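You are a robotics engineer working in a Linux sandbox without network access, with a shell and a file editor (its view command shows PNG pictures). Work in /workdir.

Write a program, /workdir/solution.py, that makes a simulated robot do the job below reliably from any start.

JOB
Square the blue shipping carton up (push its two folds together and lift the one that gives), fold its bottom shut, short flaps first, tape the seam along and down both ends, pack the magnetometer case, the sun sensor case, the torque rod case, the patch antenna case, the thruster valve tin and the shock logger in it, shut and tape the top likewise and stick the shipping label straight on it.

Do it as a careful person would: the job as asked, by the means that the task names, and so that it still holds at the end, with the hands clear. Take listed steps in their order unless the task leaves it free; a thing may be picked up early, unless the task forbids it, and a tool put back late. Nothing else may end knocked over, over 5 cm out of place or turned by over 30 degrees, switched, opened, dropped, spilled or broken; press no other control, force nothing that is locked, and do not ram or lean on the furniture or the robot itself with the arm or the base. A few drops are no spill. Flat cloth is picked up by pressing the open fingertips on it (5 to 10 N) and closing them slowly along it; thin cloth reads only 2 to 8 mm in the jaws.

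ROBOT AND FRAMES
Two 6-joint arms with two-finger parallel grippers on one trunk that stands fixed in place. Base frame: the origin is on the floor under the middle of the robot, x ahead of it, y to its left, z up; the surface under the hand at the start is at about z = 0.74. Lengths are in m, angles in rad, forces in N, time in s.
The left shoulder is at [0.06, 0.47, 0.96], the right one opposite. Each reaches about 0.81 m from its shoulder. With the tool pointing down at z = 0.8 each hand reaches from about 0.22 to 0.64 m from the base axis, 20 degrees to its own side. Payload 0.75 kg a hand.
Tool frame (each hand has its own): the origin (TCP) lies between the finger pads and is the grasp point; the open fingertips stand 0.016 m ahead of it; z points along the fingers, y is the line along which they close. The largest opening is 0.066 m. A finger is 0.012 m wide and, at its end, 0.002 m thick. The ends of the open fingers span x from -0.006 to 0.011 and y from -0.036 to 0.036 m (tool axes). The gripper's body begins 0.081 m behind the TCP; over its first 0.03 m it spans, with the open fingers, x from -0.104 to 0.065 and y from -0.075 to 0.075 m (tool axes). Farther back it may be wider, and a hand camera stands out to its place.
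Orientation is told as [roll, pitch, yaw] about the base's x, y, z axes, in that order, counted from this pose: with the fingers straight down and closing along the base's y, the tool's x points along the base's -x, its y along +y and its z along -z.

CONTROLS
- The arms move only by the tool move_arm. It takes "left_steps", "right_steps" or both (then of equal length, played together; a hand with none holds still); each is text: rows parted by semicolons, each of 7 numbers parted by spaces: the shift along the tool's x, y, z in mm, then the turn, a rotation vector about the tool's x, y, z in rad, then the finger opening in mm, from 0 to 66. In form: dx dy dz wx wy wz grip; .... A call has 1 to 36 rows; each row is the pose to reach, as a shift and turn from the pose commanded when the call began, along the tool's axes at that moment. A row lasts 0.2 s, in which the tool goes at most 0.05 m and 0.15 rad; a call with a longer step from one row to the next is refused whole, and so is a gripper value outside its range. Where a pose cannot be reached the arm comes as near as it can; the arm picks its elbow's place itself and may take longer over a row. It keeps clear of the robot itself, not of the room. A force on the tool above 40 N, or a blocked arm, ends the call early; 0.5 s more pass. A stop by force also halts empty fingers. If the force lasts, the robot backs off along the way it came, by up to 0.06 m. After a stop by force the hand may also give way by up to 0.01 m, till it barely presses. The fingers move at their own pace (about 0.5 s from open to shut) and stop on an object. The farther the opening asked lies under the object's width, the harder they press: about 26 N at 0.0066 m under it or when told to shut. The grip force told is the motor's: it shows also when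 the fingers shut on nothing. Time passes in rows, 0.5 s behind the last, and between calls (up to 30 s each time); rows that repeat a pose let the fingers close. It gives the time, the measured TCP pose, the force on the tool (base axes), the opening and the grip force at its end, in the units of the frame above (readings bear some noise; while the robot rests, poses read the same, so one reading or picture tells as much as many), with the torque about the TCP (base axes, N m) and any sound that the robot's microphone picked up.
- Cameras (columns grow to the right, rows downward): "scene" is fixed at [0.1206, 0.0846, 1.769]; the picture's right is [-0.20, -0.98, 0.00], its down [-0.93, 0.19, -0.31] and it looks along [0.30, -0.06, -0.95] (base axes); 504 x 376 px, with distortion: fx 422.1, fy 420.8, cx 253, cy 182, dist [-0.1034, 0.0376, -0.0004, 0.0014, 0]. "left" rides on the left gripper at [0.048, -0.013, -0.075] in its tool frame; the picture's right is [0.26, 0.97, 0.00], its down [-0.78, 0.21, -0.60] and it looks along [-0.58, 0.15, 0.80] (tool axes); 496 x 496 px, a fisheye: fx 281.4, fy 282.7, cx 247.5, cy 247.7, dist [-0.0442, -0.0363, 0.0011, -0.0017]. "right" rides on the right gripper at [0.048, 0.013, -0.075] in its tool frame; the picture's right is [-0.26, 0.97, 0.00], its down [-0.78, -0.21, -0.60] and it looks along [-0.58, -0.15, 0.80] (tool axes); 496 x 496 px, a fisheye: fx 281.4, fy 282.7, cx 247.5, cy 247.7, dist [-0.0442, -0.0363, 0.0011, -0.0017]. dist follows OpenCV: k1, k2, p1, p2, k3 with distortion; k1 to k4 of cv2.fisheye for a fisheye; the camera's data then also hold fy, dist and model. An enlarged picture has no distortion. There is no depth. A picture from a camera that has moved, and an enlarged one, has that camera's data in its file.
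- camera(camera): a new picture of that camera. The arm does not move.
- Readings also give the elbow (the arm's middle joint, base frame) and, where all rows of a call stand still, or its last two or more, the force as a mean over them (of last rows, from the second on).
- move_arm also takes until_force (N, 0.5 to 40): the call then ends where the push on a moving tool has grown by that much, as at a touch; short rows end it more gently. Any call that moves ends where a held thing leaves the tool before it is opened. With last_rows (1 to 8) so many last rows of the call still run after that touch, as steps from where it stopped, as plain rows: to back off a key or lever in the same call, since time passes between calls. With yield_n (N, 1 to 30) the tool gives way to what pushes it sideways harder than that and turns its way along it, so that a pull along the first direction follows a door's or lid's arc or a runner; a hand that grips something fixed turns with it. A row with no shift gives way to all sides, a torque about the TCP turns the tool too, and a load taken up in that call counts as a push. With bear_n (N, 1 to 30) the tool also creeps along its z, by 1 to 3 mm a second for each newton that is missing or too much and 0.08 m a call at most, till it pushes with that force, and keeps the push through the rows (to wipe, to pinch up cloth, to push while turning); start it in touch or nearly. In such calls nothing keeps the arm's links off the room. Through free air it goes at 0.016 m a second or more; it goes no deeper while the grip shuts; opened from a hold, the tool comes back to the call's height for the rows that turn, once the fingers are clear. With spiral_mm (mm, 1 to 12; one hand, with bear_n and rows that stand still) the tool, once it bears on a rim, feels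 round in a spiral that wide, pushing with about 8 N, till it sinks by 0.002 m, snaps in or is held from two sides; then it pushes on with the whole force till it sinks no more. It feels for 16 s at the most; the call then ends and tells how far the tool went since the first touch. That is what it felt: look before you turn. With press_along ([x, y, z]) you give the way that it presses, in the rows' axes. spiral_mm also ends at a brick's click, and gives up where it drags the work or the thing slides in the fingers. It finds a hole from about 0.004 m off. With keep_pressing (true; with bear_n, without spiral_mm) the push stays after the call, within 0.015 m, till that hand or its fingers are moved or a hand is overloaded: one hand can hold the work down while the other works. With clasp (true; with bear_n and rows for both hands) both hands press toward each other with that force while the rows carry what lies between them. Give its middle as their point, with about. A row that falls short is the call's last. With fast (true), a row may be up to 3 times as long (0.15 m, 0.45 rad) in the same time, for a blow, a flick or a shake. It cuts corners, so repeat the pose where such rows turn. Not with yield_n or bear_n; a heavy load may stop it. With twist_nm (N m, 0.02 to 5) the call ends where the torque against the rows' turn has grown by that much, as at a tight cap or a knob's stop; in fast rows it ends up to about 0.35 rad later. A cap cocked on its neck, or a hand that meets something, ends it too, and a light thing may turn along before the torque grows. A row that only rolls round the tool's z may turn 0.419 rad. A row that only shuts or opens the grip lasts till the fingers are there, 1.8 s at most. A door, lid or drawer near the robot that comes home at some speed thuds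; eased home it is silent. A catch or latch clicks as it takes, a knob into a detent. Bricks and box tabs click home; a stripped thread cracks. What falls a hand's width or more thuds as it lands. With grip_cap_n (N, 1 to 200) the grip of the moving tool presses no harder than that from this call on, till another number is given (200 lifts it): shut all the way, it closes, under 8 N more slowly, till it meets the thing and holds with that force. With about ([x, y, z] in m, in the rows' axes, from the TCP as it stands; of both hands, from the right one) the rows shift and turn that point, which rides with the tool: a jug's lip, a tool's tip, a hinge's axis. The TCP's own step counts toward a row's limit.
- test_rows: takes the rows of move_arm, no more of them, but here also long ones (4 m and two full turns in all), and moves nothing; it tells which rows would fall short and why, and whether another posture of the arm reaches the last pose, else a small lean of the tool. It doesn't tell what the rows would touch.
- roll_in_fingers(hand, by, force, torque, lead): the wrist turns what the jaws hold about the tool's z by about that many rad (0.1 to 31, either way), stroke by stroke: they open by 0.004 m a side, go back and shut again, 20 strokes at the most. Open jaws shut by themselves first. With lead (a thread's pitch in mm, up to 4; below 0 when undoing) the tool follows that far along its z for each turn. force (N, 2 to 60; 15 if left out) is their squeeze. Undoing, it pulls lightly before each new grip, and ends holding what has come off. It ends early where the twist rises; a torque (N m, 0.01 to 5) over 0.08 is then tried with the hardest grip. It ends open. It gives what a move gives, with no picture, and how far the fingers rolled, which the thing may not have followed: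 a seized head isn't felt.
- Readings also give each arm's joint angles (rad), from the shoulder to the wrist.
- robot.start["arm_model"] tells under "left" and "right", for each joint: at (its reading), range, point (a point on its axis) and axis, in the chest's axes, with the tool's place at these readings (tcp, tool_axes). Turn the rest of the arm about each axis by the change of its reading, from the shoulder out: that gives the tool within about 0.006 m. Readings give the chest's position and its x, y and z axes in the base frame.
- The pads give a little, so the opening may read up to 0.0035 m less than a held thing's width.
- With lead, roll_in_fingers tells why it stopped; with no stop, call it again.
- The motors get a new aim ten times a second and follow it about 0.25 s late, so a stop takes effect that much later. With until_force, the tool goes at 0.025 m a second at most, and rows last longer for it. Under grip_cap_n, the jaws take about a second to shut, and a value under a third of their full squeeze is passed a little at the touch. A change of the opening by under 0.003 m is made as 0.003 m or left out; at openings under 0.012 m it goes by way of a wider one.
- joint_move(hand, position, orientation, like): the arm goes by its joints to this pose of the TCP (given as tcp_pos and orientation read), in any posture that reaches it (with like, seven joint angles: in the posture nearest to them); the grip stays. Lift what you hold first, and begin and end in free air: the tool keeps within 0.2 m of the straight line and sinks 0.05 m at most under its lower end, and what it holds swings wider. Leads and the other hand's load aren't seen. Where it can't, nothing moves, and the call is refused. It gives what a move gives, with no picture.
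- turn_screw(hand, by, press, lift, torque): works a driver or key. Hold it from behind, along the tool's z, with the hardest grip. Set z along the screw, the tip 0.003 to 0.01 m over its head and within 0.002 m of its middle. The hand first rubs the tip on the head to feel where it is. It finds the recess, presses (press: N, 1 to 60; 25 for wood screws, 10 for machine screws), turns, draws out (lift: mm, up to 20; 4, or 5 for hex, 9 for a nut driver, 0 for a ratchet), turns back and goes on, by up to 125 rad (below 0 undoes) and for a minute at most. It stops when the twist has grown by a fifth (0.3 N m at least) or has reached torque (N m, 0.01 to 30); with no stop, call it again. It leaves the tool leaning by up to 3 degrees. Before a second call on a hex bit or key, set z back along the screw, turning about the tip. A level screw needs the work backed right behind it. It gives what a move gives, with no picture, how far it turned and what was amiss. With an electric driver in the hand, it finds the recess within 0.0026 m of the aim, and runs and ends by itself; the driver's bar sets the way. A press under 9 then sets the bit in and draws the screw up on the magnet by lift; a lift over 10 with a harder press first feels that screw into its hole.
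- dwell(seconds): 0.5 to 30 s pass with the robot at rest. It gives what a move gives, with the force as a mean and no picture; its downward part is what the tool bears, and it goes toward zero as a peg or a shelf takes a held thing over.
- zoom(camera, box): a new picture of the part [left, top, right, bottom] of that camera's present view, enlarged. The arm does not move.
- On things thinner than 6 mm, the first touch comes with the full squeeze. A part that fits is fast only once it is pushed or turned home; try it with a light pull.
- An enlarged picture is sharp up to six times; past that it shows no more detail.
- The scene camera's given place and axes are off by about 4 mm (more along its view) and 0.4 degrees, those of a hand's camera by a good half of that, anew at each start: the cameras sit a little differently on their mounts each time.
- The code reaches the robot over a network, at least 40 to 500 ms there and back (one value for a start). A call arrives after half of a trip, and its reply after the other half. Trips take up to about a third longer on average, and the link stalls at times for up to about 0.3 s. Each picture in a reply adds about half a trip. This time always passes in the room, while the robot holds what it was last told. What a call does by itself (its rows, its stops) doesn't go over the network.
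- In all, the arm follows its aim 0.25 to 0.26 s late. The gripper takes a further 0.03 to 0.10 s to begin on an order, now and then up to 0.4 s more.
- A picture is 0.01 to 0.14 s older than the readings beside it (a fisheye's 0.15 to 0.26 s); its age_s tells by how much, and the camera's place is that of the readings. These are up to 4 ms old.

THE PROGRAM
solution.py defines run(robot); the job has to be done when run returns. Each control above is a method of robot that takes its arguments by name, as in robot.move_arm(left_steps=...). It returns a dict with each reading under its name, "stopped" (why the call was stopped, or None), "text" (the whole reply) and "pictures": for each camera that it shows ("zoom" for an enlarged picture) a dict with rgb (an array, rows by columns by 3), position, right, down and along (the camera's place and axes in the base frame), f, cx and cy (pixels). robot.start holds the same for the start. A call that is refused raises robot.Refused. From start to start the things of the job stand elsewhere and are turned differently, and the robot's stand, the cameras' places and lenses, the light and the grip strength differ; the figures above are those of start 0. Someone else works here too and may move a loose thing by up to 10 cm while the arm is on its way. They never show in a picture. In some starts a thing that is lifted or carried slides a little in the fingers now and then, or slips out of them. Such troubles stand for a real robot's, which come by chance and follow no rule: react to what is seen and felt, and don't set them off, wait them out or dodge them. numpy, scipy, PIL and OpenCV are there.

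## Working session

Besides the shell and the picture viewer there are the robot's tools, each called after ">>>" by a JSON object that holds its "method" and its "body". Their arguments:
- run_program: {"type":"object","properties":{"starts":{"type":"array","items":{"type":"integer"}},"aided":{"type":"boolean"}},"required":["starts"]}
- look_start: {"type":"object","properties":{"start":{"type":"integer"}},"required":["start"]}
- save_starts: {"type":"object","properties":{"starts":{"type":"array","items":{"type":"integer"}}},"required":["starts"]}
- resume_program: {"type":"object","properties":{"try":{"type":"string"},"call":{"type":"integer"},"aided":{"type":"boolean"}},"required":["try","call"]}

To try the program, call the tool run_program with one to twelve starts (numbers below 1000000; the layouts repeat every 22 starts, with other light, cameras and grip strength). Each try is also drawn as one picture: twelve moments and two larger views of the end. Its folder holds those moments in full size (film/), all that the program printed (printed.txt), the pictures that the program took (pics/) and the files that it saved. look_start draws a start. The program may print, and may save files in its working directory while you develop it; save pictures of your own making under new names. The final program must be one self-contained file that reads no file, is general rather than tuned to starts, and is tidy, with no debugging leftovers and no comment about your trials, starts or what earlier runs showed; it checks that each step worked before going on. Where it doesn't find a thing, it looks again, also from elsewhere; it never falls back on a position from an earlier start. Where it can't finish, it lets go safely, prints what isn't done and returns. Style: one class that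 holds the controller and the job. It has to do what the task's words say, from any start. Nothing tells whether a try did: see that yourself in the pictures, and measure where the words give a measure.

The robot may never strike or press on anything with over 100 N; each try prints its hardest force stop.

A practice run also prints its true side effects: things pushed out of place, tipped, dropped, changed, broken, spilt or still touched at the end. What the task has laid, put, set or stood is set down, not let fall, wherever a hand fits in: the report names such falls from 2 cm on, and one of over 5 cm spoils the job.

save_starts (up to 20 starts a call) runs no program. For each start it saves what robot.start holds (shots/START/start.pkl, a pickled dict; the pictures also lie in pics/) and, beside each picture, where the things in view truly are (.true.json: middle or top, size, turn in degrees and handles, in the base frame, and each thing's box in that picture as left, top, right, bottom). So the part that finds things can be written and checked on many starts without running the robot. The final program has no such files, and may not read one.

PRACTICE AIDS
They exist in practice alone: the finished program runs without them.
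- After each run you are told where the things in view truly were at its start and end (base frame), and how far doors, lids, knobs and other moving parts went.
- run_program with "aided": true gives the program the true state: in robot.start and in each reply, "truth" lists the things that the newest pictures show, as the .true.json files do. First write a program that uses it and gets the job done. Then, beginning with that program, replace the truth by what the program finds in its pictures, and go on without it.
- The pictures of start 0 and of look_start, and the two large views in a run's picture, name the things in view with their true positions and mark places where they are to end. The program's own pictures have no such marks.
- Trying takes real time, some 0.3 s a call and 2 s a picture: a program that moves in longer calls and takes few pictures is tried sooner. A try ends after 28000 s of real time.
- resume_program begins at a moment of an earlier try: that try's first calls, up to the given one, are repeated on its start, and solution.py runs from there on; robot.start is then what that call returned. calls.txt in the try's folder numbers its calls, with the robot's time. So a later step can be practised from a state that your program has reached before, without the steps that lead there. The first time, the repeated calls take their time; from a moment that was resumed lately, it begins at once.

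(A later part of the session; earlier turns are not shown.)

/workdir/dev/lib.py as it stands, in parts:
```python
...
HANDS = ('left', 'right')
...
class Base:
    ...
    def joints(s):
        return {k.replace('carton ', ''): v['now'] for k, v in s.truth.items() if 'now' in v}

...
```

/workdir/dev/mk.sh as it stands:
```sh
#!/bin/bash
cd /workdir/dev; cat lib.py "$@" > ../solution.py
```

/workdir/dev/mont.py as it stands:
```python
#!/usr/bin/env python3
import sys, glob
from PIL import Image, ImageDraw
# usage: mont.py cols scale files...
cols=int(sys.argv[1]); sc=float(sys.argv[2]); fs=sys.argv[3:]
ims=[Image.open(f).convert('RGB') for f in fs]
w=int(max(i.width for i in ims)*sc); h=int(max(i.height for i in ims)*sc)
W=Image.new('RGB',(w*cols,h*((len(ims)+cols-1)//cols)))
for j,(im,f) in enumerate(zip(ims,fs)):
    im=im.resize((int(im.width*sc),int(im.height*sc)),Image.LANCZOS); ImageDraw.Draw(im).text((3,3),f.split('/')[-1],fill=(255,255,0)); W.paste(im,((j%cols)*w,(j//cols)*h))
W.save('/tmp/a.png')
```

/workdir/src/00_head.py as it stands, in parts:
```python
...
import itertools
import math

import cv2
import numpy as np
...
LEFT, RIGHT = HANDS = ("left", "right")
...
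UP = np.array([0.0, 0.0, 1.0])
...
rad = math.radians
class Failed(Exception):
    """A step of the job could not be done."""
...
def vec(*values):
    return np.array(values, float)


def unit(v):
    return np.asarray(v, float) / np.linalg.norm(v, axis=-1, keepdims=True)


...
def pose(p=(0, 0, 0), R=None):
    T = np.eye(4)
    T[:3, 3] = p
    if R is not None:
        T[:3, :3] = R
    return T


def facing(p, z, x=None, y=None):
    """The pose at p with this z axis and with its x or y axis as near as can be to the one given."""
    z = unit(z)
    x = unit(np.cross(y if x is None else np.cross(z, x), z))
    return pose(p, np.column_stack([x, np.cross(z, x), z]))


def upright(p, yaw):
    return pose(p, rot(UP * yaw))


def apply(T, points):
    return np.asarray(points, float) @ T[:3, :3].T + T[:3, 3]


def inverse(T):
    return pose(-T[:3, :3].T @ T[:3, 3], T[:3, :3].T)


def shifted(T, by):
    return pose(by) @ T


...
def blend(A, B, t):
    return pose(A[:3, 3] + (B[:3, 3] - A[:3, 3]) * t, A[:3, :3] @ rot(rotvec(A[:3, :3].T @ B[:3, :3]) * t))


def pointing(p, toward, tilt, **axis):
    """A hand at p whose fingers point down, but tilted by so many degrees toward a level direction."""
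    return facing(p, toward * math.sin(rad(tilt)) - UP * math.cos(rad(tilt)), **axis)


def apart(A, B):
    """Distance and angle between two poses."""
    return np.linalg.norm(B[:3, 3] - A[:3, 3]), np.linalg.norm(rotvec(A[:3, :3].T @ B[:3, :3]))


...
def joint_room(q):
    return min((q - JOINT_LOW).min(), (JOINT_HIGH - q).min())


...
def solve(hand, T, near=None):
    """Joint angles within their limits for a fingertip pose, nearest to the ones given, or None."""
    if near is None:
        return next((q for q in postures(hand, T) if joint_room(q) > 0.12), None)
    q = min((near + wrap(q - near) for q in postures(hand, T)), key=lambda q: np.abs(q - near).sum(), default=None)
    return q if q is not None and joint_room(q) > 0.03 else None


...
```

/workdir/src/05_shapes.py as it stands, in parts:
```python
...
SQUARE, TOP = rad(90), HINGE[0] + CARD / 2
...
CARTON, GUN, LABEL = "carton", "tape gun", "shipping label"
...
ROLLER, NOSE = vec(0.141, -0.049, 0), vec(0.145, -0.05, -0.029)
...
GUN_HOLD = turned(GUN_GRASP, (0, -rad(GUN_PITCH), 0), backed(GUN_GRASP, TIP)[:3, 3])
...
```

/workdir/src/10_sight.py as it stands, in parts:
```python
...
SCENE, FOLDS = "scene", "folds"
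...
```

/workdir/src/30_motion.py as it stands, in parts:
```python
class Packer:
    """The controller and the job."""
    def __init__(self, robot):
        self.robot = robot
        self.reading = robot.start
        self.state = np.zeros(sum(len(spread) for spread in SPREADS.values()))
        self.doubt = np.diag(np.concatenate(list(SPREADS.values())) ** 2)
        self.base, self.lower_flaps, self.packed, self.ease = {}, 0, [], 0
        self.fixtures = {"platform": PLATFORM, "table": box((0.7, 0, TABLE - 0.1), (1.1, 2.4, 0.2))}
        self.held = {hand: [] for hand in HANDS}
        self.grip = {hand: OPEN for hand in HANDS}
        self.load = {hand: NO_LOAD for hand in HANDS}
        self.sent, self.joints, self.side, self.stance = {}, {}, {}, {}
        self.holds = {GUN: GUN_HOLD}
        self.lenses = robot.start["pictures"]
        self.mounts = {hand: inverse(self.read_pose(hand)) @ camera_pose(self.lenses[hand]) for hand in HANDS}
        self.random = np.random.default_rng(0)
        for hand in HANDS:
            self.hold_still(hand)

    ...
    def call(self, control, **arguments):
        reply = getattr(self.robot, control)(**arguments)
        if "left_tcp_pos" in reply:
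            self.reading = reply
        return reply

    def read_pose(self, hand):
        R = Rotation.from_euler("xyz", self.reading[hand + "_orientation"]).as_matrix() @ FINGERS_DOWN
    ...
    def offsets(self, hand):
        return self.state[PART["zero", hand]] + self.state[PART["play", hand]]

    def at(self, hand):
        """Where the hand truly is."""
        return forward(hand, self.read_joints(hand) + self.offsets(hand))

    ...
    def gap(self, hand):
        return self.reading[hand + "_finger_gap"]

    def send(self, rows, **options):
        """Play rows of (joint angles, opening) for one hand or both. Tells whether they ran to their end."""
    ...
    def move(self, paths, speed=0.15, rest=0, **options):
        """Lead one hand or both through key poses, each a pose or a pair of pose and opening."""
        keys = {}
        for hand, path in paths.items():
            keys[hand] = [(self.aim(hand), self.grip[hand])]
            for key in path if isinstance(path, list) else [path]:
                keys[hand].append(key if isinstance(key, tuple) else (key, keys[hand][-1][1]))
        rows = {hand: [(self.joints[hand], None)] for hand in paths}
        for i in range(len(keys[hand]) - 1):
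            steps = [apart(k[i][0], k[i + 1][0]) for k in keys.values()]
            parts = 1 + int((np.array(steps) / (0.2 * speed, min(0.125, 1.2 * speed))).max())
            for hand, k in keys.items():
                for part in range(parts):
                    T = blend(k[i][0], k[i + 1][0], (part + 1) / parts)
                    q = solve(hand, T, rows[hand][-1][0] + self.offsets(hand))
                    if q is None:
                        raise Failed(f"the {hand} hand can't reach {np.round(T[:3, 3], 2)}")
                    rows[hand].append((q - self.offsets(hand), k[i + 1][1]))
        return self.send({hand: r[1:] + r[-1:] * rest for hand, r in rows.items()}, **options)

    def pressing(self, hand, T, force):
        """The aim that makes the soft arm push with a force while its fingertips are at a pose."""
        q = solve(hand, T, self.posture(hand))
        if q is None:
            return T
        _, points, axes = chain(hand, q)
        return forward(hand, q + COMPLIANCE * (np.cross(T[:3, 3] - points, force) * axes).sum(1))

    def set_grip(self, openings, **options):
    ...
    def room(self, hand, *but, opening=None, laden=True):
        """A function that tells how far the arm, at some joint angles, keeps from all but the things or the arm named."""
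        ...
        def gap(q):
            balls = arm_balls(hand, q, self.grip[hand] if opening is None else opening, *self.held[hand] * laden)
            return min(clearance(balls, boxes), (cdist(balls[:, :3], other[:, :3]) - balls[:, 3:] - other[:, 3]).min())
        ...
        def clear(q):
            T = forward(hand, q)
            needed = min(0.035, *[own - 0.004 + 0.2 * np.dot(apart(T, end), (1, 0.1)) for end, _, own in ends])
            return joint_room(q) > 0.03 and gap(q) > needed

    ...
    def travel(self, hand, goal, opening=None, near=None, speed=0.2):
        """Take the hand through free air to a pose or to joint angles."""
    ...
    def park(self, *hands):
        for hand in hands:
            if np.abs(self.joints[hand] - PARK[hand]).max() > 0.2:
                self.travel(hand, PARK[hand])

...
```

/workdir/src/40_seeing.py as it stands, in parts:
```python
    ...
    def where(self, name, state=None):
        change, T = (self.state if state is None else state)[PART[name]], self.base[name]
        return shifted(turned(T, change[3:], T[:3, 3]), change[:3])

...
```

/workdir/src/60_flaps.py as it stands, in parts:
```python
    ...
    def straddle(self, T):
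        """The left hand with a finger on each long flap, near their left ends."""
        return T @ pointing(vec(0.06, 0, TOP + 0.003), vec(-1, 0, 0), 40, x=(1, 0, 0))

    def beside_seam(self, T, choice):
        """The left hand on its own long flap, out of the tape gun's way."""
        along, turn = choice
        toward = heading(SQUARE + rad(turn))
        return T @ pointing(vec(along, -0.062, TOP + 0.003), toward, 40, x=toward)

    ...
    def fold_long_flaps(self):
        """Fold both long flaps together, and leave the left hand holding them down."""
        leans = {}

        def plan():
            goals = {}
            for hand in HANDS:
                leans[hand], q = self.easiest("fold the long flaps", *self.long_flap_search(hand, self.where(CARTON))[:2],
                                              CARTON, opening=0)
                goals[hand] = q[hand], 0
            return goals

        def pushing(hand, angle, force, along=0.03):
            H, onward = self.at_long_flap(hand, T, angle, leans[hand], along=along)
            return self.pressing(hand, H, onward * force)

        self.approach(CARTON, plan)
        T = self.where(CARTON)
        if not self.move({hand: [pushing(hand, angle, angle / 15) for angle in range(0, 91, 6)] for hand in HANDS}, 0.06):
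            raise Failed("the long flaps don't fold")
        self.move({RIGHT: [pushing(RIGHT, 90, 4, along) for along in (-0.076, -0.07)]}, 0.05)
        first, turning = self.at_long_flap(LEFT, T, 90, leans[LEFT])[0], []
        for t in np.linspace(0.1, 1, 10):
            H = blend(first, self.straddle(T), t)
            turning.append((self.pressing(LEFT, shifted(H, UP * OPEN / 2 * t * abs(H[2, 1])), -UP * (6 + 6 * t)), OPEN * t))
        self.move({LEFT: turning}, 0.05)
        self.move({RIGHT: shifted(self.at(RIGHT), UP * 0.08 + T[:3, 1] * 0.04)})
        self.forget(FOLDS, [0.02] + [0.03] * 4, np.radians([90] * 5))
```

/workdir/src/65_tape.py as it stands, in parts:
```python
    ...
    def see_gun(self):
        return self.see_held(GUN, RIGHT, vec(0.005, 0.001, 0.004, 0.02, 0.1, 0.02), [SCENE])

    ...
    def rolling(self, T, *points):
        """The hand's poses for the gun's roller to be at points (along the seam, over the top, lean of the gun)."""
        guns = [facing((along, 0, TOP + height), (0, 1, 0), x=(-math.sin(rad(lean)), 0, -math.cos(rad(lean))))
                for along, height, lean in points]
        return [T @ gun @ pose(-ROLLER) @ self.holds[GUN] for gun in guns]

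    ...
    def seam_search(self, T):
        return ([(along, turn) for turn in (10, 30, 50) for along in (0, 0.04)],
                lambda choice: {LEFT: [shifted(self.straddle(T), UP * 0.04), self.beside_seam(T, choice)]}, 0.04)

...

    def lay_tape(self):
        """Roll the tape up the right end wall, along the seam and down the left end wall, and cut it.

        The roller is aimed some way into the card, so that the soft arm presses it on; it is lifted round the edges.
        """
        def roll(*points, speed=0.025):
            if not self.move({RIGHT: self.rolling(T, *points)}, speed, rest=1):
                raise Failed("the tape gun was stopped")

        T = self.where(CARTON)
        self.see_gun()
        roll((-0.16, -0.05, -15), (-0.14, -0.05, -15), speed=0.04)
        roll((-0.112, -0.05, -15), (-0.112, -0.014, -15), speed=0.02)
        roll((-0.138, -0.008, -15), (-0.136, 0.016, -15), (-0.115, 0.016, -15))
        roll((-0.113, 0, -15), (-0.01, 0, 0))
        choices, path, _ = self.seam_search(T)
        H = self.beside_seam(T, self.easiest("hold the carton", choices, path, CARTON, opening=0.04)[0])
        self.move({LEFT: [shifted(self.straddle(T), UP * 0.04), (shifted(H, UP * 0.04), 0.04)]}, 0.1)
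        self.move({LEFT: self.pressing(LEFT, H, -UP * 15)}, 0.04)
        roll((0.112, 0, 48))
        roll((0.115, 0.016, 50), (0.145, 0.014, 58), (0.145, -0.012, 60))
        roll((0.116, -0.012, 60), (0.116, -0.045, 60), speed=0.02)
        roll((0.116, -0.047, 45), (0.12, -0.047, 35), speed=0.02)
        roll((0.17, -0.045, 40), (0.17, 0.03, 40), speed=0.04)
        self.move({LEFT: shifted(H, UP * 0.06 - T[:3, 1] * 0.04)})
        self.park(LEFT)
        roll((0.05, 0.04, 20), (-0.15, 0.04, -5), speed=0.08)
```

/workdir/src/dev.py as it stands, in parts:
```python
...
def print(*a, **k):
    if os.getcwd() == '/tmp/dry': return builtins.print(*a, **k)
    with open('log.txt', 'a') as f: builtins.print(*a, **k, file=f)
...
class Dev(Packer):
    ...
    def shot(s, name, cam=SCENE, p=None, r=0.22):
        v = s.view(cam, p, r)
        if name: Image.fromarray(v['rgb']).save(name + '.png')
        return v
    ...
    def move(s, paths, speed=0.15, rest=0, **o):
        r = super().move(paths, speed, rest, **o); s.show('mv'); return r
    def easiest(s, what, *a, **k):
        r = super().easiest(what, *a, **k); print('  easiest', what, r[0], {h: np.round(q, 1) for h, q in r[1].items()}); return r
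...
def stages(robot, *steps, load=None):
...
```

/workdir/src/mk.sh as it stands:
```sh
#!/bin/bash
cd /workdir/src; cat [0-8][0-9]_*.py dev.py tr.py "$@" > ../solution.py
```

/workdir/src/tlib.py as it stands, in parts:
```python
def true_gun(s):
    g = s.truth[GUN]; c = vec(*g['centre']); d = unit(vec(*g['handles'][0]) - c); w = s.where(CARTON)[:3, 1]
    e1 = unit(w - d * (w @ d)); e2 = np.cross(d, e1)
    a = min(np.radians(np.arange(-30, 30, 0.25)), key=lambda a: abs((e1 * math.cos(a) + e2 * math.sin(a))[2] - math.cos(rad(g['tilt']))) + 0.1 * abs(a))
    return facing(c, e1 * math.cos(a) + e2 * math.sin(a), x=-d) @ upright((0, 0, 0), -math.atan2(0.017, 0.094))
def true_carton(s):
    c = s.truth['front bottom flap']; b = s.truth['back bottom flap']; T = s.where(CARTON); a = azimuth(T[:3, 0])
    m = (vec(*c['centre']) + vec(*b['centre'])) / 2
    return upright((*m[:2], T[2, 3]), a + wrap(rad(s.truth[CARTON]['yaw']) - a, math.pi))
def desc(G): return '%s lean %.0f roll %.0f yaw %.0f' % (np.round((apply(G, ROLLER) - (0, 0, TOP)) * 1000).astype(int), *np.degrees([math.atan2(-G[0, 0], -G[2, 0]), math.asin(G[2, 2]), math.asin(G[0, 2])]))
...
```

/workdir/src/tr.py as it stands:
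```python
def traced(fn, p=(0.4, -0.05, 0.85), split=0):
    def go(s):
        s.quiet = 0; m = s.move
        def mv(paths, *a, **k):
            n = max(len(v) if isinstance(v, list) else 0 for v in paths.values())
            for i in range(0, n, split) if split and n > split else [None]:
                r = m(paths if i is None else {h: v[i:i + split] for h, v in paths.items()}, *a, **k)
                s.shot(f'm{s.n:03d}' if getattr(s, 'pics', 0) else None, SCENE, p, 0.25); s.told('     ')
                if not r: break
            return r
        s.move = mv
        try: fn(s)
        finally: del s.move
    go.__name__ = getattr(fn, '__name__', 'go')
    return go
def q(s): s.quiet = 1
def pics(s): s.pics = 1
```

```bash
cd /workdir/src; python3 - <<'E'
import re
p='30_motion.py'; s=open(p).read()
s=s.replace('''            self.reading = reply
        return reply
''','''            self.reading = reply
        self.heard += re.findall(r"\\b(?:rip|snap|thud)\\b", reply["text"])
        return reply
''')
s=s.replace('''        self.holds = {GUN: GUN_HOLD}
''','''        self.holds, self.heard = {GUN: GUN_HOLD}, []
''')
old=s[s.index("        rows = {hand: [(self.joints[hand], None)] for hand in paths}"):s.index("    def pressing(")]
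new='''        rows = {hand: [(self.joints[hand], None)] for hand in paths}
        for i in range(len(keys[hand]) - 1):
            steps = np.array([apart(k[i][0], k[i + 1][0]) for k in keys.values()])
            parts = 1 + int((steps / (0.2 * speed, min(0.125, 1.2 * speed))).max())
            for part in range(parts):
                goals = {hand: self.joints_for(hand, blend(k[i][0], k[i + 1][0], (part + 1) / parts), rows[hand][-1][0])
                         for hand, k in keys.items()}
                shoulder = max(abs(q[1] - rows[hand][-1][0][1]) for hand, q in goals.items())
                for hand, q in goals.items():
                    between = np.linspace(rows[hand][-1][0], q, 2 + int(shoulder / (0.4 * speed + 0.002)))
                    rows[hand] += [(q, keys[hand][i + 1][1]) for q in between[1:]]
        return self.send({hand: r[1:] + r[-1:] * rest for hand, r in rows.items()}, **options)

    def joints_for(self, hand, T, near):
        """What the joints have to read for the hand to be at a pose."""
        q = solve(hand, T, near + self.offsets(hand))
        if q is None:
            raise Failed(f"the {hand} hand can't reach {np.round(T[:3, 3], 2)}")
        return q - self.offsets(hand)

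'''
s=s.replace(old,new); open(p,'w').write(s)
p='00_head.py'; s=open(p).read(); s=s.replace("import math\n","import math\nimport re\n"); open(p,'w').write(s)
p='60_flaps.py'; s=open(p).read(); s=s.replace("-UP * (6 + 6 * t)","-UP * (6 + 10 * t)"); open(p,'w').write(s)
p='65_tape.py'; s=open(p).read()
s=s.replace("vec(0.005, 0.001, 0.004, 0.02, 0.1, 0.02)","vec(0.005, 0.005, 0.004, 0.03, 0.1, 0.03)")
s=s[:s.index("    def lay_tape(self):")]+'''    def roll(self, *points, speed=0.025):
        """Lead the gun's roller through points. Gives the number of pieces of tape that were heard to come off."""
        self.heard.clear()
        if not self.move({RIGHT: self.rolling(self.where(CARTON), *points)}, speed, rest=1):
            raise Failed("the tape gun was stopped")
        return self.heard.count("rip")

    def roller(self):
        """Where the gun's roller is, along the seam and over the top."""
        along, _, height = apply(inverse(self.where(CARTON)) @ self.at(RIGHT) @ inverse(self.holds[GUN]), ROLLER)
        return vec(along, height - TOP)

    def hover(self, along, height, lean):
        """Hold the roller in the air at a point and measure where it truly is. Gives how far the aim has to lead it."""
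        self.roll((along, height, lean), speed=0.04)
        self.see_gun()
        self.roll((along, height, lean))
        return vec(along, height) - self.roller()

    def lay_tape(self):
        """Roll the tape up the right end wall, along the seam and down the left end wall, and cut it.

        The roller is aimed some way into the card, so that the soft arm presses it on; it is lifted round the edges.
        """
        T = self.where(CARTON)
        self.hover(-0.15, -0.04, -48)
        laid = self.roll((-0.117, -0.04, -48), (-0.117, 0.004, -48), speed=0.015)
        self.roll((-0.145, 0.006, -45), (-0.135, 0.03, -25))
        lead = self.hover(-0.11, 0.028, -5)[0]
        laid = self.roll((-0.11 + lead, -0.001, -5))
        laid += self.roll((-0.03, -0.001, 0))
        choices, path, _ = self.seam_search(T)
        H = self.beside_seam(T, self.easiest("hold the carton", choices, path, CARTON, opening=0.04)[0])
        self.move({LEFT: [shifted(self.straddle(T), UP * 0.04), (shifted(H, UP * 0.04), 0.04)]}, 0.1)
        self.move({LEFT: self.pressing(LEFT, H, -UP * 11)}, 0.04)
        laid += self.roll((0.105, -0.002, 35))
        for along in np.arange(0.111, 0.136, 0.006):
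            if laid < 12:
                laid += self.roll((along, -0.002, 35))
        self.roll((0.118, 0.025, 42), (0.15, 0.025, 70))
        self.hover(0.15, 0.0, 70)
        laid = self.roll((0.118, 0.0, 70), (0.118, -0.047, 70), speed=0.015)
        self.roll((0.122, -0.045, 55), (0.122, -0.045, 38))
        self.roll((0.16, -0.04, 45), (0.16, 0.05, 45), speed=0.06)
        self.move({LEFT: shifted(H, UP * 0.06 - T[:3, 1] * 0.04)})
        self.park(LEFT)
        self.roll((0.05, 0.04, 20), (-0.16, 0.04, -5), speed=0.08)
'''
open(p,'w').write(s)
p='dry.py'; s=open(p).read()
open(p,'w').write(s)
E
cat >> tlib.py <<'E'
def watch(s):
    def roll(*points, **k):
        n = Packer.roll(s, *points, **k); h = list(s.heard); T = s.where(CARTON); G = inverse(T) @ s.at(RIGHT) @ inverse(s.holds[GUN]); t = ''
        if not os.environ.get('DRY') and s.truth:
            s.shot(None, SCENE, apply(T, (0, 0, TOP)), 0.35)
            try: t = '| true ' + desc(inverse(true_carton(s)) @ true_gun(s))
            except KeyError: pass
        print(np.round(np.multiply(points[-1], (1000, 1000, 1))).astype(int), desc(G), 'g%.1f' % (s.gap(RIGHT) * 1000), t, h); s.heard[:] = h; return n
    s.roll = roll
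def unwatch(s): del s.roll
def look(s):
    T = s.where(CARTON); s.park(RIGHT); s.shot('c', SCENE, apply(T, (0, 0, TOP)), 0.16)
    P = T @ pointing(vec(-0.24, 0, 0.09), vec(1, 0, 0), 35, x=(-1, 0, 0))
    for turn in (0, 90, -90, 180):
        Q = P @ upright((0, 0, 0), rad(turn)); q = solve(RIGHT, Q)
        if q is not None and s.room(RIGHT)(q) > 0.02: s.travel(RIGHT, q); s.shot('d', RIGHT, apply(T, (-0.12, 0, 0.02)), 0.06); break
E
cat > t3.py <<'E'
def firmer(s): s.move({LEFT: s.pressing(LEFT, s.straddle(s.where(CARTON)), -UP * 16)}, 0.04); s.gunlog = 1
def run(robot): stages(robot, firmer, watch, 'lay_tape', unwatch, '>ta2', 'put_gun_back', '>pb', look, load='gu2')
E
sed -i "s/        if 'heard' in r.get('text', ''): print('      <%d %s>' % (s.n, r\['text'\]\[r\['text'\].index('heard'):\]\[7:80\].split('\\\\n')\[0\].strip()))/        if 'heard' in r.get('text', ''): print('      <%d %s>' % (s.n, r.get('heard')))/" dev.py; grep -n heard dev.py
./mk.sh tlib.py t3.py; ./dry.py 0 | tail -32 | cut -c1-200
```

```text
20:        if 'heard' in r.get('text', ''): print('      <%d %s>' % (s.n, r.get('heard')))
[-117    4  -48] [-117    0    4] lean -48 roll -0 yaw 0 g0.0  []
[-135   30  -25] [-135    0   30] lean -25 roll -0 yaw 0 g0.0  []
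[-110   28   -5] [-110    0   28] lean -5 roll -0 yaw 0 g0.0  []
[-110   28   -5] [-110    0   28] lean -5 roll -0 yaw 0 g0.0  []
[-110   -1   -5] [-110    0   -1] lean -5 roll -0 yaw 0 g0.0  []
[-30  -1   0] [-30   0  -1] lean -0 roll 0 yaw -0 g0.0  []
[105  -2  35] [105   0  -2] lean 35 roll -0 yaw 0 g0.0  []
[111  -2  35] [111   0  -2] lean 35 roll -0 yaw 0 g0.0  []
[117  -2  35] [117   0  -2] lean 35 roll -0 yaw -0 g0.0  []
[123  -2  35] [123   0  -2] lean 35 roll 0 yaw 0 g0.0  []
[129  -2  35] [129   0  -2] lean 35 roll -0 yaw -0 g0.0  []
[135  -2  35] [135   0  -2] lean 35 roll -0 yaw 0 g0.0  []
[150  25  70] [150   0  25] lean 70 roll 0 yaw -0 g0.0  []
[150   0  70] [150   0   0] lean 70 roll 0 yaw -0 g0.0  []
[150   0  70] [150   0   0] lean 70 roll -0 yaw -0 g0.0  []
[118 -47  70] [118   0 -47] lean 70 roll 0 yaw -0 g0.0  []
[122 -45  38] [122   0 -45] lean 38 roll -0 yaw -0 g0.0  []
[160  50  45] [160   0  50] lean 45 roll -0 yaw -0 g0.0  []
  easiest reach the tape gun T {'r': (0.53, [0.1, 0.1, 2.2, 0.0, 0.9, 2.8])}
  easiest swing the tape gun [[0.38, -0.47, 1.01], 72, 1] {'r': (0.55, [0.2, 0.4, 1.4, -0.1, 1.7, 2.9])}
  easiest hold the carton [0, 10] {'l': (0.98, [-1.3, 0.4, 1.4, 0.6, 0.9, -1.1])}
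[-160   40   -5] [-160    0   40] lean -5 roll -0 yaw 0 g0.0  []
== unwatch
== >ta2
checkpoint ta2 call 219
== put_gun_back
== >pb
checkpoint pb call 227
== look
  easiest reach the tape gun T {'r': (0.55, [0.1, 0.2, 2.1, -0.0, 1.0, 2.8])}
  easiest swing the tape gun [[0.38, -0.47, 1.01], 72, 1] {'r': (0.55, [0.2, 0.4, 1.4, -0.1, 1.7, 2.9])}
dry end 0 157.70000000000002
```

>>> {"method": "resume_program", "body": {"try": "082_start0", "call": 183, "aided": true}}

```text
start 0: the program ran to its end; ended at 543 s after 66 calls; force stops 0; side effects: none; picture: runs/085_start0/film.png
truly, at the start (base frame, m): blue shipping carton middle [0.391, -0.018, 0.742], turned -96.0 degrees; magnetometer case middle [0.532, 0.235, 0.754], turned -41.0 degrees; blue shipping carton inside top [0.346, -0.013, 0.828], turned -96.0 degrees; sun sensor case middle [0.585, 0.082, 0.753], turned 87.0 degrees; torque rod case middle [0.401, 0.359, 0.754], turned -23.0 degrees; patch antenna case middle [0.442, 0.157, 0.751], turned 100.0 degrees; thruster valve tin middle [0.304, 0.316, 0.756], turned 8.0 degrees; shock logger middle [0.334, 0.212, 0.75], turned 44.0 degrees; shipping label middle [0.658, -0.363, 0.815], turned -92.0 degrees; blue shipping carton left wall middle [0.394, 0.017, 0.749], turned to 2.0 degrees (shut 90.0, open 0.0); blue shipping carton left top flap middle [0.484, 0.008, 0.749], turned to 0.0 degrees (shut 90.0, open 0.0); blue shipping carton left bottom flap middle [0.305, 0.026, 0.749], turned to 0.0 degrees (shut 90.0, open 0.0); blue shipping carton back bottom flap middle [0.28, -0.177, 0.752], turned to 0.0 degrees (shut 90.0, open 0.0); blue shipping carton front bottom flap middle [0.297, -0.008, 0.742], turned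 to 0.0 degrees (shut 90.0, open 0.0); blue shipping carton back wall middle [0.374, -0.187, 0.752], turned to 178.0 degrees (shut 90.0, open 0.0); blue shipping carton front top flap middle [0.484, -0.027, 0.742], turned to 0.0 degrees (shut 90.0, open 0.0)
truly, at the end (base frame, m): blue shipping carton middle [0.312, -0.157, 0.876], turned -28.0 degrees; magnetometer case middle [0.532, 0.235, 0.754], turned -41.0 degrees; blue shipping carton inside top [0.353, -0.081, 0.921], turned -28.0 degrees; sun sensor case middle [0.585, 0.082, 0.753], turned 87.0 degrees; torque rod case middle [0.401, 0.359, 0.754], turned -23.0 degrees; patch antenna case middle [0.442, 0.157, 0.751], turned 100.0 degrees; thruster valve tin middle [0.304, 0.316, 0.756], turned 8.0 degrees; shock logger middle [0.334, 0.212, 0.75], turned 44.0 degrees; shipping label middle [0.658, -0.363, 0.815], turned -92.0 degrees
truly, parts that move: blue shipping carton left wall turns from 90 (shut) to 0 (open) degrees: 2 at the start, 2 to 92.1 on the way, 91.8 at the end; blue shipping carton left top flap turns from 90 (shut) to 0 (open) degrees: 0 at the start, 0 to 0 on the way, -0 at the end; blue shipping carton left bottom flap turns from 90 (shut) to 0 (open) degrees: 0 at the start, 0 to 91.4 on the way, 91.3 at the end; blue shipping carton back bottom flap turns from 90 (shut) to 0 (open) degrees: 0 at the start, 0 to 90.3 on the way, 90.3 at the end; blue shipping carton front bottom flap turns from 90 (shut) to 0 (open) degrees: 0 at the start, 0 to 90.3 on the way, 90.2 at the end; blue shipping carton back wall turns from 90 (shut) to 0 (open) degrees: 178 at the start, 87.9 to 178 on the way, 88.2 at the end; blue shipping carton front top flap turns from 90 (shut) to 0 (open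) degrees: 0 at the start, 0 to 0.5 on the way, 0.5 at the end; blue shipping carton right bottom flap turns from 90 (shut) to 0 (open) degrees: 90.6 at the start, 90.5 to 90.6 on the way, 90.5 at the end
```

```bash
cd /workdir/runs/085_start0; cat log.txt | grep -v "mv |" | cut -c1-170
```

```text
from /workdir/runs/082_start0/gu2.pkl
== firmer
 truth ([0.31, -0.166, 0.876], -30.0, 90) lw=92 ltf=-0 lbf=91 bbf=90 fbf=90 bw=88 ftf=1 btf=-0 rw=92 rbf=91 rtf=0 gun [0.562, -0.226, 1.027] 148.0 91
== watch
 truth ([0.31, -0.166, 0.876], -30.0, 90) lw=92 ltf=-0 lbf=91 bbf=90 fbf=90 bw=88 ftf=1 btf=-0 rw=92 rbf=91 rtf=0 gun [0.562, -0.226, 1.027] 148.0 91
== lay_tape
[-150  -40  -48] [-154    1  -44] lean -47 roll 0 yaw -0 g21.6 | true [-154   17  -52] lean -46 roll -1 yaw 1 []
  [187] fit tape scene 0.81 [ 0.593 -0.246  0.944] 149.2  
[-150  -40  -48] [-153    2  -43] lean -47 roll 0 yaw -0 g21.6 | true [-153   14  -50] lean -46 roll -1 yaw 2 []
      <190 rip>
[-117    4  -48] [-130    2   -4] lean -45 roll -1 yaw -0 g22.4 | true [-139   12  -23] lean -40 roll -2 yaw 2 ['rip']
[-135   30  -25] [-138    0   28] lean -24 roll -0 yaw -0 g21.8 | true [-147    6   16] lean -22 roll -1 yaw 5 []
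[-110   28   -5] [-111   -1   29] lean -5 roll -0 yaw -0 g21.6 | true [-121   15   21] lean -3 roll -1 yaw -5 []
  [198] fit tape scene 0.57 [ 0.494 -0.183  1.09 ] 155.6  
[-110   28   -5] [-113   -1   29] lean -5 roll 0 yaw 0 g21.6 | true [-122    7   26] lean -4 roll -2 yaw -1 []
      <201 rip>
[-107   -1   -5] [-108   -6   16] lean -5 roll -2 yaw 1 g21.6 | true [-113    1   14] lean -5 roll -3 yaw 2 ['rip']
      <203 rip, rip, rip>
[-30  -1   0] [-32  -7  15] lean 0 roll -2 yaw 0 g21.6 | true [-37  -2  13] lean -0 roll -3 yaw 1 ['rip', 'rip', 'rip']
      <207 rip, rip, rip, rip>
      <208 rip, rip>
[105  -2  35] [102  -6  10] lean 36 roll -1 yaw -1 g21.8 | true [88 -8 13] lean 36 roll -0 yaw -0 ['rip', 'rip', 'rip', 'rip', 'rip', 'rip']
[111  -2  35] [107  -6   9] lean 36 roll -1 yaw -1 g21.8 | true [92 -9 13] lean 36 roll -0 yaw -1 []
      <212 rip>
[117  -2  35] [114  -6   9] lean 36 roll -1 yaw -1 g21.8 | true [100  -9  13] lean 36 roll -0 yaw -0 ['rip']
[123  -2  35] [120  -6   9] lean 36 roll -1 yaw -1 g21.8 | true [106 -10  13] lean 36 roll -0 yaw -0 []
[129  -2  35] [126  -5   9] lean 36 roll -1 yaw -1 g21.8 | true [111  -9  14] lean 36 roll -0 yaw -0 []
[135  -2  35] [132  -5   9] lean 36 roll -1 yaw -1 g21.8 | true [116 -10  13] lean 36 roll -0 yaw -1 []
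[150  25  70] [154   0  20] lean 69 roll -0 yaw 0 g21.6 | true [145  -8  21] lean 66 roll 1 yaw 1 []
[150   0  70] [153   1  -5] lean 69 roll -0 yaw 0 g21.6 | true [144  -8  -3] lean 67 roll 1 yaw 1 []
  [225] fit tape scene 0.29 [0.122 0.047 1.02 ] -30.9  
[150   0  70] [153   2  -6] lean 69 roll 0 yaw 0 g21.6 | true [144  -6  -4] lean 67 roll 2 yaw 1 []
      <228 rip, rip>
[118 -47  70] [131   1 -56] lean 67 roll -1 yaw -0 g23.0 | true [135 -12 -70] lean 60 roll 1 yaw -2 ['rip', 'rip']
[122 -45  38] [131  -1 -46] lean 37 roll -0 yaw -0 g22.7 | true [142 -13 -53] lean 29 roll -1 yaw -1 []
      <233 snap>
[160  50  45] [167   1  48] lean 44 roll -0 yaw 0 g22.7 | true [174 -11  39] lean 36 roll -0 yaw -1 ['snap']
  easiest reach the tape gun T {'r': (0.53, [0.1, 0.1, 2.2, 0.0, 0.9, 2.8])}
  easiest swing the tape gun [[0.38, -0.47, 1.01], 72, 1] {'r': (0.55, [0.2, 0.4, 1.4, -0.1, 1.7, 2.9])}
  easiest hold the carton [0, 10] {'l': (0.98, [-1.3, 0.4, 1.4, 0.6, 0.9, -1.1])}
[-160   40   -5] [-163    0   41] lean -5 roll 0 yaw -0 g22.1 | true [-164   12   38] lean -7 roll -3 yaw 3 []
 truth ([0.312, -0.157, 0.876], -28.0, 90) lw=92 ltf=-0 lbf=91 bbf=90 fbf=90 bw=88 ftf=1 btf=-0 rw=92 rbf=90 rtf=0 gun [0.542, -0.207, 1.1] 130.0 93
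== unwatch
 truth ([0.312, -0.157, 0.876], -28.0, 90) lw=92 ltf=-0 lbf=91 bbf=90 fbf=90 bw=88 ftf=1 btf=-0 rw=92 rbf=90 rtf=0 gun [0.542, -0.207, 1.1] 130.0 93
== >ta2
checkpoint ta2 call 239
== put_gun_back
  [242] fit tape scene 0.79 [ 0.466 -0.378  0.913] 24.1  
 truth ([0.312, -0.157, 0.876], -28.0, 90) lw=92 ltf=-0 lbf=91 bbf=90 fbf=90 bw=88 ftf=0 btf=-0 rw=92 rbf=90 rtf=0 gun [0.412, -0.405, 0.769] 29.0 0
== >pb
checkpoint pb call 247
== look
  easiest reach the tape gun T {'r': (0.55, [0.2, 0.1, 2.1, -0.1, 1.0, 2.8])}
  easiest swing the tape gun [[0.38, -0.47, 1.01], 72, 1] {'r': (0.58, [0.2, 0.4, 1.4, -0.1, 1.7, 2.9])}
 truth ([0.312, -0.157, 0.876], -28.0, 90) lw=92 ltf=-0 lbf=91 bbf=90 fbf=90 bw=88 ftf=0 btf=-0 rw=92 rbf=90 rtf=0 gun [0.412, -0.405, 0.769] 29.0 0
[249] t=543 end | l [0.148 0.609 1.041] e[-2 -2 -2] F[0 0 0] g40.0 | r [ 0.152 -0.611  1.043] e[1 0 0] F[ 1 -2  2] g40.3
```

```bash
cd /workdir/runs/085_start0; ls; python3 /workdir/dev/mont.py 3 0.8 c.png f0187_tape.png f0198_tape.png f0225_tape.png f0242_tape.png $(ls d.png 2>/dev/null)
```

```text
c.png
calls.txt
f0187_tape.png
f0198_tape.png
f0225_tape.png
f0242_tape.png
film
film.png
log.txt
pb.pkl
pics
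printed.txt
solution.py
ta2.pkl
```

View /tmp/a.png

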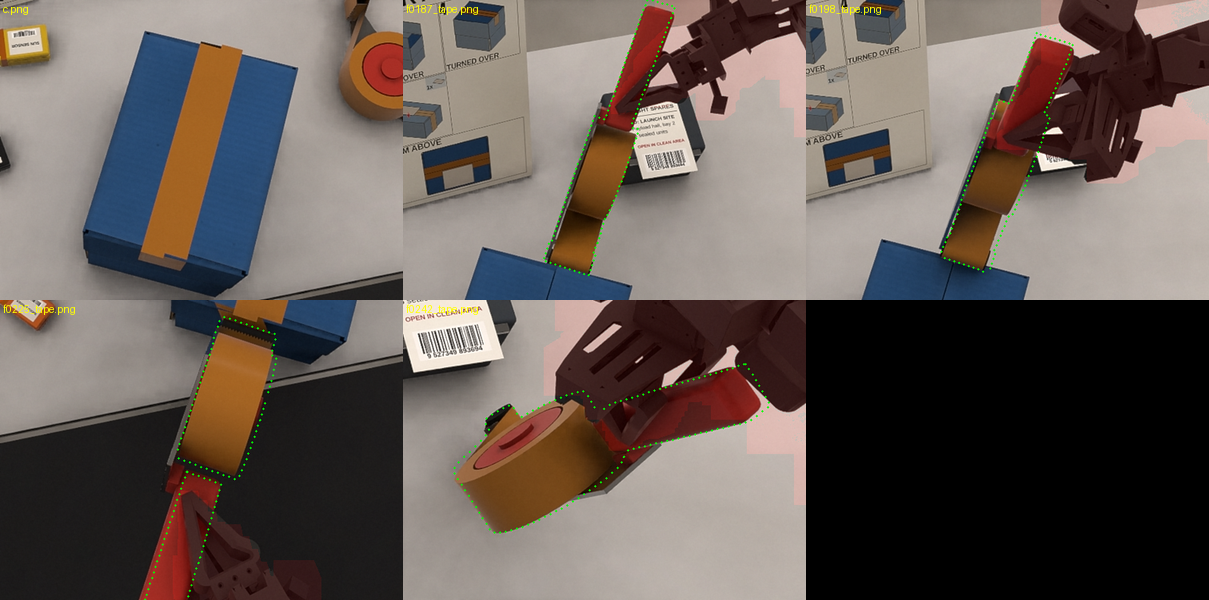

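```bash
cd /workdir/src; cat >> tlib.py <<'E'
def peek(s, name, point, normal, hands=HANDS, r=0.06):
    best = None; rng = np.random.default_rng(1)
    for hand in hands:
        gap = s.room(hand)
        for _ in range(400):
            d = unit(normal + rng.normal(0, 0.5, 3) + UP * 0.5); dist = rng.uniform(0.17, 0.3)
            C = facing(point + d * dist, unit(-d + rng.normal(0, 0.15, 3)), x=rng.normal(size=3)); H = C @ inverse(s.mounts[hand]); q = solve(hand, H)
            if q is None or joint_room(q) < 0.2: continue
            score = d @ normal - dist
            if (best is None or score > best[0]) and gap(q) > 0.04: best = score, hand, q
    if not best: return print('no peek')
    s.travel(best[1], best[2]); s.shot(name, best[1], point, r); s.park(best[1])
def walls(s):
    T = s.where(CARTON)
    for name, side in ('d', -1), ('e', 1): peek(s, name, apply(T, (0.123 * side, 0, 0.025)), side * T[:3, 0])
E
cat > t4.py <<'E'
def run(robot): stages(robot, lambda s: s.park(RIGHT), walls, load='pb')
E
./mk.sh tlib.py t4.py; ./dry.py 0 | tail -3 | cut -c1-200
```

```text
  easiest swing the tape gun [[0.38, -0.47, 1.01], 72, 1] {'r': (0.58, [0.2, 0.4, 1.4, -0.1, 1.7, 2.9])}
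== walls
dry end 0 30.4
```

>>> {"method": "resume_program", "body": {"try": "085_start0", "call": 247, "aided": true}}

```text
start 0: the program ran to its end; ended at 573 s after 9 calls; force stops 0; side effects: none; picture: runs/086_start0/film.png
truly, at the start (base frame, m): blue shipping carton middle [0.391, -0.018, 0.742], turned -96.0 degrees; magnetometer case middle [0.532, 0.235, 0.754], turned -41.0 degrees; blue shipping carton inside top [0.346, -0.013, 0.828], turned -96.0 degrees; sun sensor case middle [0.585, 0.082, 0.753], turned 87.0 degrees; torque rod case middle [0.401, 0.359, 0.754], turned -23.0 degrees; patch antenna case middle [0.442, 0.157, 0.751], turned 100.0 degrees; thruster valve tin middle [0.304, 0.316, 0.756], turned 8.0 degrees; shock logger middle [0.334, 0.212, 0.75], turned 44.0 degrees; shipping label middle [0.658, -0.363, 0.815], turned -92.0 degrees; blue shipping carton left wall middle [0.394, 0.017, 0.749], turned to 2.0 degrees (shut 90.0, open 0.0); blue shipping carton left top flap middle [0.484, 0.008, 0.749], turned to 0.0 degrees (shut 90.0, open 0.0); blue shipping carton left bottom flap middle [0.305, 0.026, 0.749], turned to 0.0 degrees (shut 90.0, open 0.0); blue shipping carton back bottom flap middle [0.28, -0.177, 0.752], turned to 0.0 degrees (shut 90.0, open 0.0); blue shipping carton front bottom flap middle [0.297, -0.008, 0.742], turned to 0.0 degrees (shut 90.0, open 0.0); blue shipping carton back wall middle [0.374, -0.187, 0.752], turned to 178.0 degrees (shut 90.0, open 0.0); blue shipping carton front top flap middle [0.484, -0.027, 0.742], turned to 0.0 degrees (shut 90.0, open 0.0)
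truly, at the end (base frame, m): blue shipping carton middle [0.312, -0.157, 0.876], turned -28.0 degrees; magnetometer case middle [0.532, 0.235, 0.754], turned -41.0 degrees; blue shipping carton inside top [0.353, -0.081, 0.921], turned -28.0 degrees; sun sensor case middle [0.585, 0.082, 0.753], turned 87.0 degrees; torque rod case middle [0.401, 0.359, 0.754], turned -23.0 degrees; patch antenna case middle [0.442, 0.157, 0.751], turned 100.0 degrees; thruster valve tin middle [0.304, 0.316, 0.756], turned 8.0 degrees; shock logger middle [0.334, 0.212, 0.75], turned 44.0 degrees; shipping label middle [0.658, -0.363, 0.815], turned -92.0 degrees
truly, parts that move: blue shipping carton left wall turns from 90 (shut) to 0 (open) degrees: 2 at the start, 2 to 92.1 on the way, 91.8 at the end; blue shipping carton left top flap turns from 90 (shut) to 0 (open) degrees: 0 at the start, 0 to 0 on the way, -0 at the end; blue shipping carton left bottom flap turns from 90 (shut) to 0 (open) degrees: 0 at the start, 0 to 91.4 on the way, 91.3 at the end; blue shipping carton back bottom flap turns from 90 (shut) to 0 (open) degrees: 0 at the start, 0 to 90.3 on the way, 90.3 at the end; blue shipping carton front bottom flap turns from 90 (shut) to 0 (open) degrees: 0 at the start, 0 to 90.3 on the way, 90.2 at the end; blue shipping carton back wall turns from 90 (shut) to 0 (open) degrees: 178 at the start, 87.9 to 178 on the way, 88.2 at the end; blue shipping carton front top flap turns from 90 (shut) to 0 (open) degrees: 0 at the start, 0 to 0.5 on the way, 0.5 at the end; blue shipping carton right bottom flap turns from 90 (shut) to 0 (open) degrees: 90.6 at the start, 90.5 to 90.6 on the way, 90.5 at the end
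```

```bash
cd /workdir/runs/086_start0; tail -3 log.txt | cut -c1-200; python3 /workdir/dev/mont.py 3 1 ../085_start0/c.png $(ls d.png e.png)
```

```text
== walls
 truth ([0.312, -0.157, 0.876], -28.0, 90) lw=92 ltf=-0 lbf=91 bbf=90 fbf=90 bw=88 ftf=0 btf=-0 rw=92 rbf=90 rtf=0 gun [0.413, -0.405, 0.769] 29.0 0
[256] t=573 end | l [0.152 0.611 1.043] e[2 0 0] F[ 1  1 -4] g40.0 | r [ 0.15  -0.611  1.041] e[ 0  0 -2] F[ 1 -2  0] g40.3
```

View /tmp/a.png

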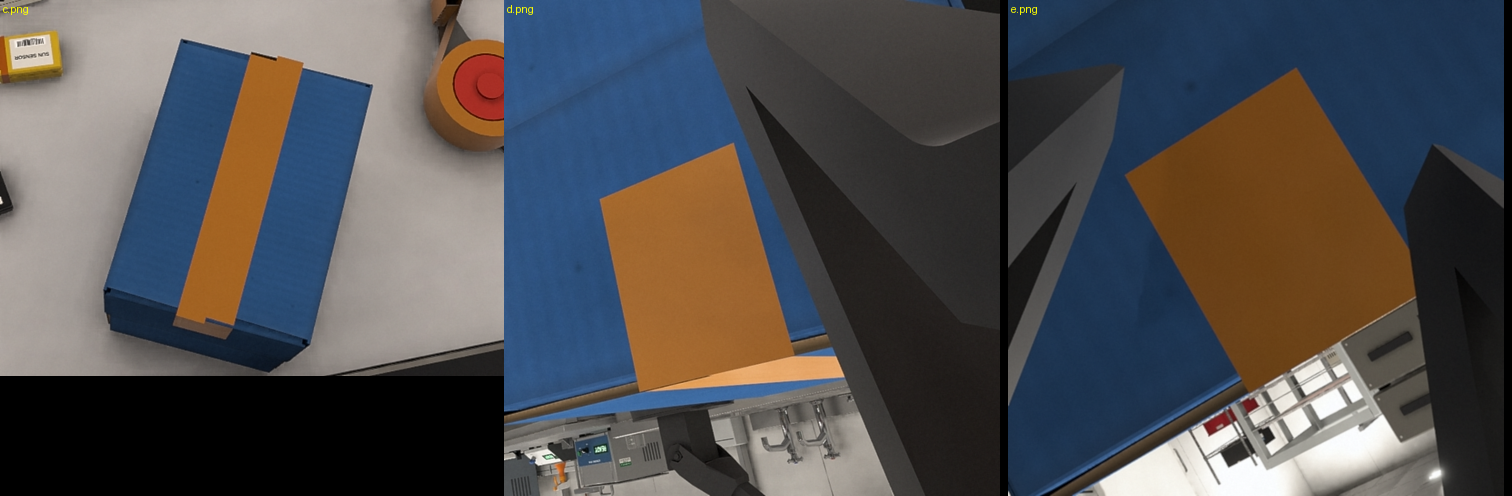

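```bash
cd /workdir/src; cat > t4.py <<'E'
def second(s):
    T = s.where(CARTON); s.quiet = 1
    def pic(n, u=-0.123): s.shot(n, RIGHT, apply(T, (u, 0, TOP - 0.02)), 0.07)
    s.roll((-0.15, -0.046, -48), speed=0.04); s.shot('a', RIGHT)
    s.roll((-0.115, -0.046, -48), speed=0.015); s.roll((-0.115, -0.034, -48), speed=0.015)
    s.roll((-0.16, -0.03, -40), (-0.17, 0.02, -20)); pic('b')
    s.roll((-0.135, 0.03, -25), (-0.105, 0.028, -5)); s.shot('c', RIGHT)
    s.roll((-0.105, -0.001, -5))
    s.roll((-0.105, 0.03, -5), (-0.17, 0.03, -20)); pic('d')
    s.roll((-0.105, 0.03, -5), (-0.045, 0.028, -5)); s.roll((-0.045, -0.001, -5))
    s.roll((-0.045, 0.03, -5), (-0.15, 0.03, -20)); s.shot('e', SCENE, apply(T, (-0.07, 0, TOP)), 0.07)
def run(robot): stages(robot, watch, second, load='gu2')
E
./mk.sh tlib.py t4.py; ./dry.py 0 | tail -3 | cut -c1-200
```

```text
[-45  -1  -5] [-45   0  -1] lean -5 roll 0 yaw -0 g0.0  []
[-150   30  -20] [-150    0   30] lean -20 roll -0 yaw -0 g0.0  []
dry end 0 81.69999999999999
```

>>> {"method": "resume_program", "body": {"try": "082_start0", "call": 183, "aided": true}}

```text
start 0: the program ran to its end; ended at 466 s after 35 calls; force stops 0; side effects: ship carton back bottom is still touched; ship carton front bottom is still touched; ship gun is still touched; picture: runs/087_start0/film.png
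truly, at the start (base frame, m): blue shipping carton middle [0.391, -0.018, 0.742], turned -96.0 degrees; magnetometer case middle [0.532, 0.235, 0.754], turned -41.0 degrees; blue shipping carton inside top [0.346, -0.013, 0.828], turned -96.0 degrees; sun sensor case middle [0.585, 0.082, 0.753], turned 87.0 degrees; torque rod case middle [0.401, 0.359, 0.754], turned -23.0 degrees; patch antenna case middle [0.442, 0.157, 0.751], turned 100.0 degrees; thruster valve tin middle [0.304, 0.316, 0.756], turned 8.0 degrees; shock logger middle [0.334, 0.212, 0.75], turned 44.0 degrees; shipping label middle [0.658, -0.363, 0.815], turned -92.0 degrees; blue shipping carton left wall middle [0.394, 0.017, 0.749], turned to 2.0 degrees (shut 90.0, open 0.0); blue shipping carton left top flap middle [0.484, 0.008, 0.749], turned to 0.0 degrees (shut 90.0, open 0.0); blue shipping carton left bottom flap middle [0.305, 0.026, 0.749], turned to 0.0 degrees (shut 90.0, open 0.0); blue shipping carton back bottom flap middle [0.28, -0.177, 0.752], turned to 0.0 degrees (shut 90.0, open 0.0); blue shipping carton front bottom flap middle [0.297, -0.008, 0.742], turned to 0.0 degrees (shut 90.0, open 0.0); blue shipping carton back wall middle [0.374, -0.187, 0.752], turned to 178.0 degrees (shut 90.0, open 0.0); blue shipping carton front top flap middle [0.484, -0.027, 0.742], turned to 0.0 degrees (shut 90.0, open 0.0)
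truly, at the end (base frame, m): blue shipping carton middle [0.305, -0.172, 0.876], turned -31.0 degrees; magnetometer case middle [0.532, 0.235, 0.754], turned -41.0 degrees; blue shipping carton inside top [0.35, -0.098, 0.921], turned -31.0 degrees; sun sensor case middle [0.585, 0.082, 0.753], turned 87.0 degrees; torque rod case middle [0.401, 0.359, 0.754], turned -23.0 degrees; patch antenna case middle [0.442, 0.157, 0.751], turned 100.0 degrees; thruster valve tin middle [0.304, 0.316, 0.756], turned 8.0 degrees; shock logger middle [0.334, 0.212, 0.75], turned 44.0 degrees; shipping label middle [0.658, -0.363, 0.815], turned -92.0 degrees; blue shipping carton left bottom flap middle [0.281, -0.054, 0.922], turned to 91.3 degrees (shut 90.0, open 0.0); blue shipping carton back bottom flap middle [0.368, -0.057, 0.927], turned to 90.3 degrees (shut 90.0, open 0.0); blue shipping carton front bottom flap middle [0.328, -0.135, 0.927], turned to 90.3 degrees (shut 90.0, open 0.0); red tape gun middle [0.557, -0.226, 1.066], turned 154.0 degrees; blue shipping carton left wall middle [0.244, -0.033, 0.876], turned to 92.1 degrees (shut 90.0, open 0.0); blue shipping carton back wall middle [0.39, -0.02, 0.876], turned to 87.9 degrees (shut 90.0, open 0.0); blue shipping carton right bottom flap middle [0.414, -0.138, 0.923], turned to 90.5 degrees (shut 90.0, open 0.0)
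truly, parts that move: blue shipping carton left wall turns from 90 (shut) to 0 (open) degrees: 2 at the start, 2 to 92.1 on the way, 92.1 at the end; blue shipping carton left top flap turns from 90 (shut) to 0 (open) degrees: 0 at the start, 0 to 0 on the way, 0 at the end; blue shipping carton left bottom flap turns from 90 (shut) to 0 (open) degrees: 0 at the start, 0 to 91.4 on the way, 91.3 at the end; blue shipping carton back bottom flap turns from 90 (shut) to 0 (open) degrees: 0 at the start, 0 to 90.3 on the way, 90.3 at the end; blue shipping carton front bottom flap turns from 90 (shut) to 0 (open) degrees: 0 at the start, 0 to 90.3 on the way, 90.3 at the end; blue shipping carton back wall turns from 90 (shut) to 0 (open) degrees: 178 at the start, 87.9 to 178 on the way, 87.9 at the end; blue shipping carton front top flap turns from 90 (shut) to 0 (open) degrees: 0 at the start, 0 to 0 on the way, 0 at the end; blue shipping carton right bottom flap turns from 90 (shut) to 0 (open) degrees: 90.6 at the start, 90.5 to 90.6 on the way, 90.5 at the end
```

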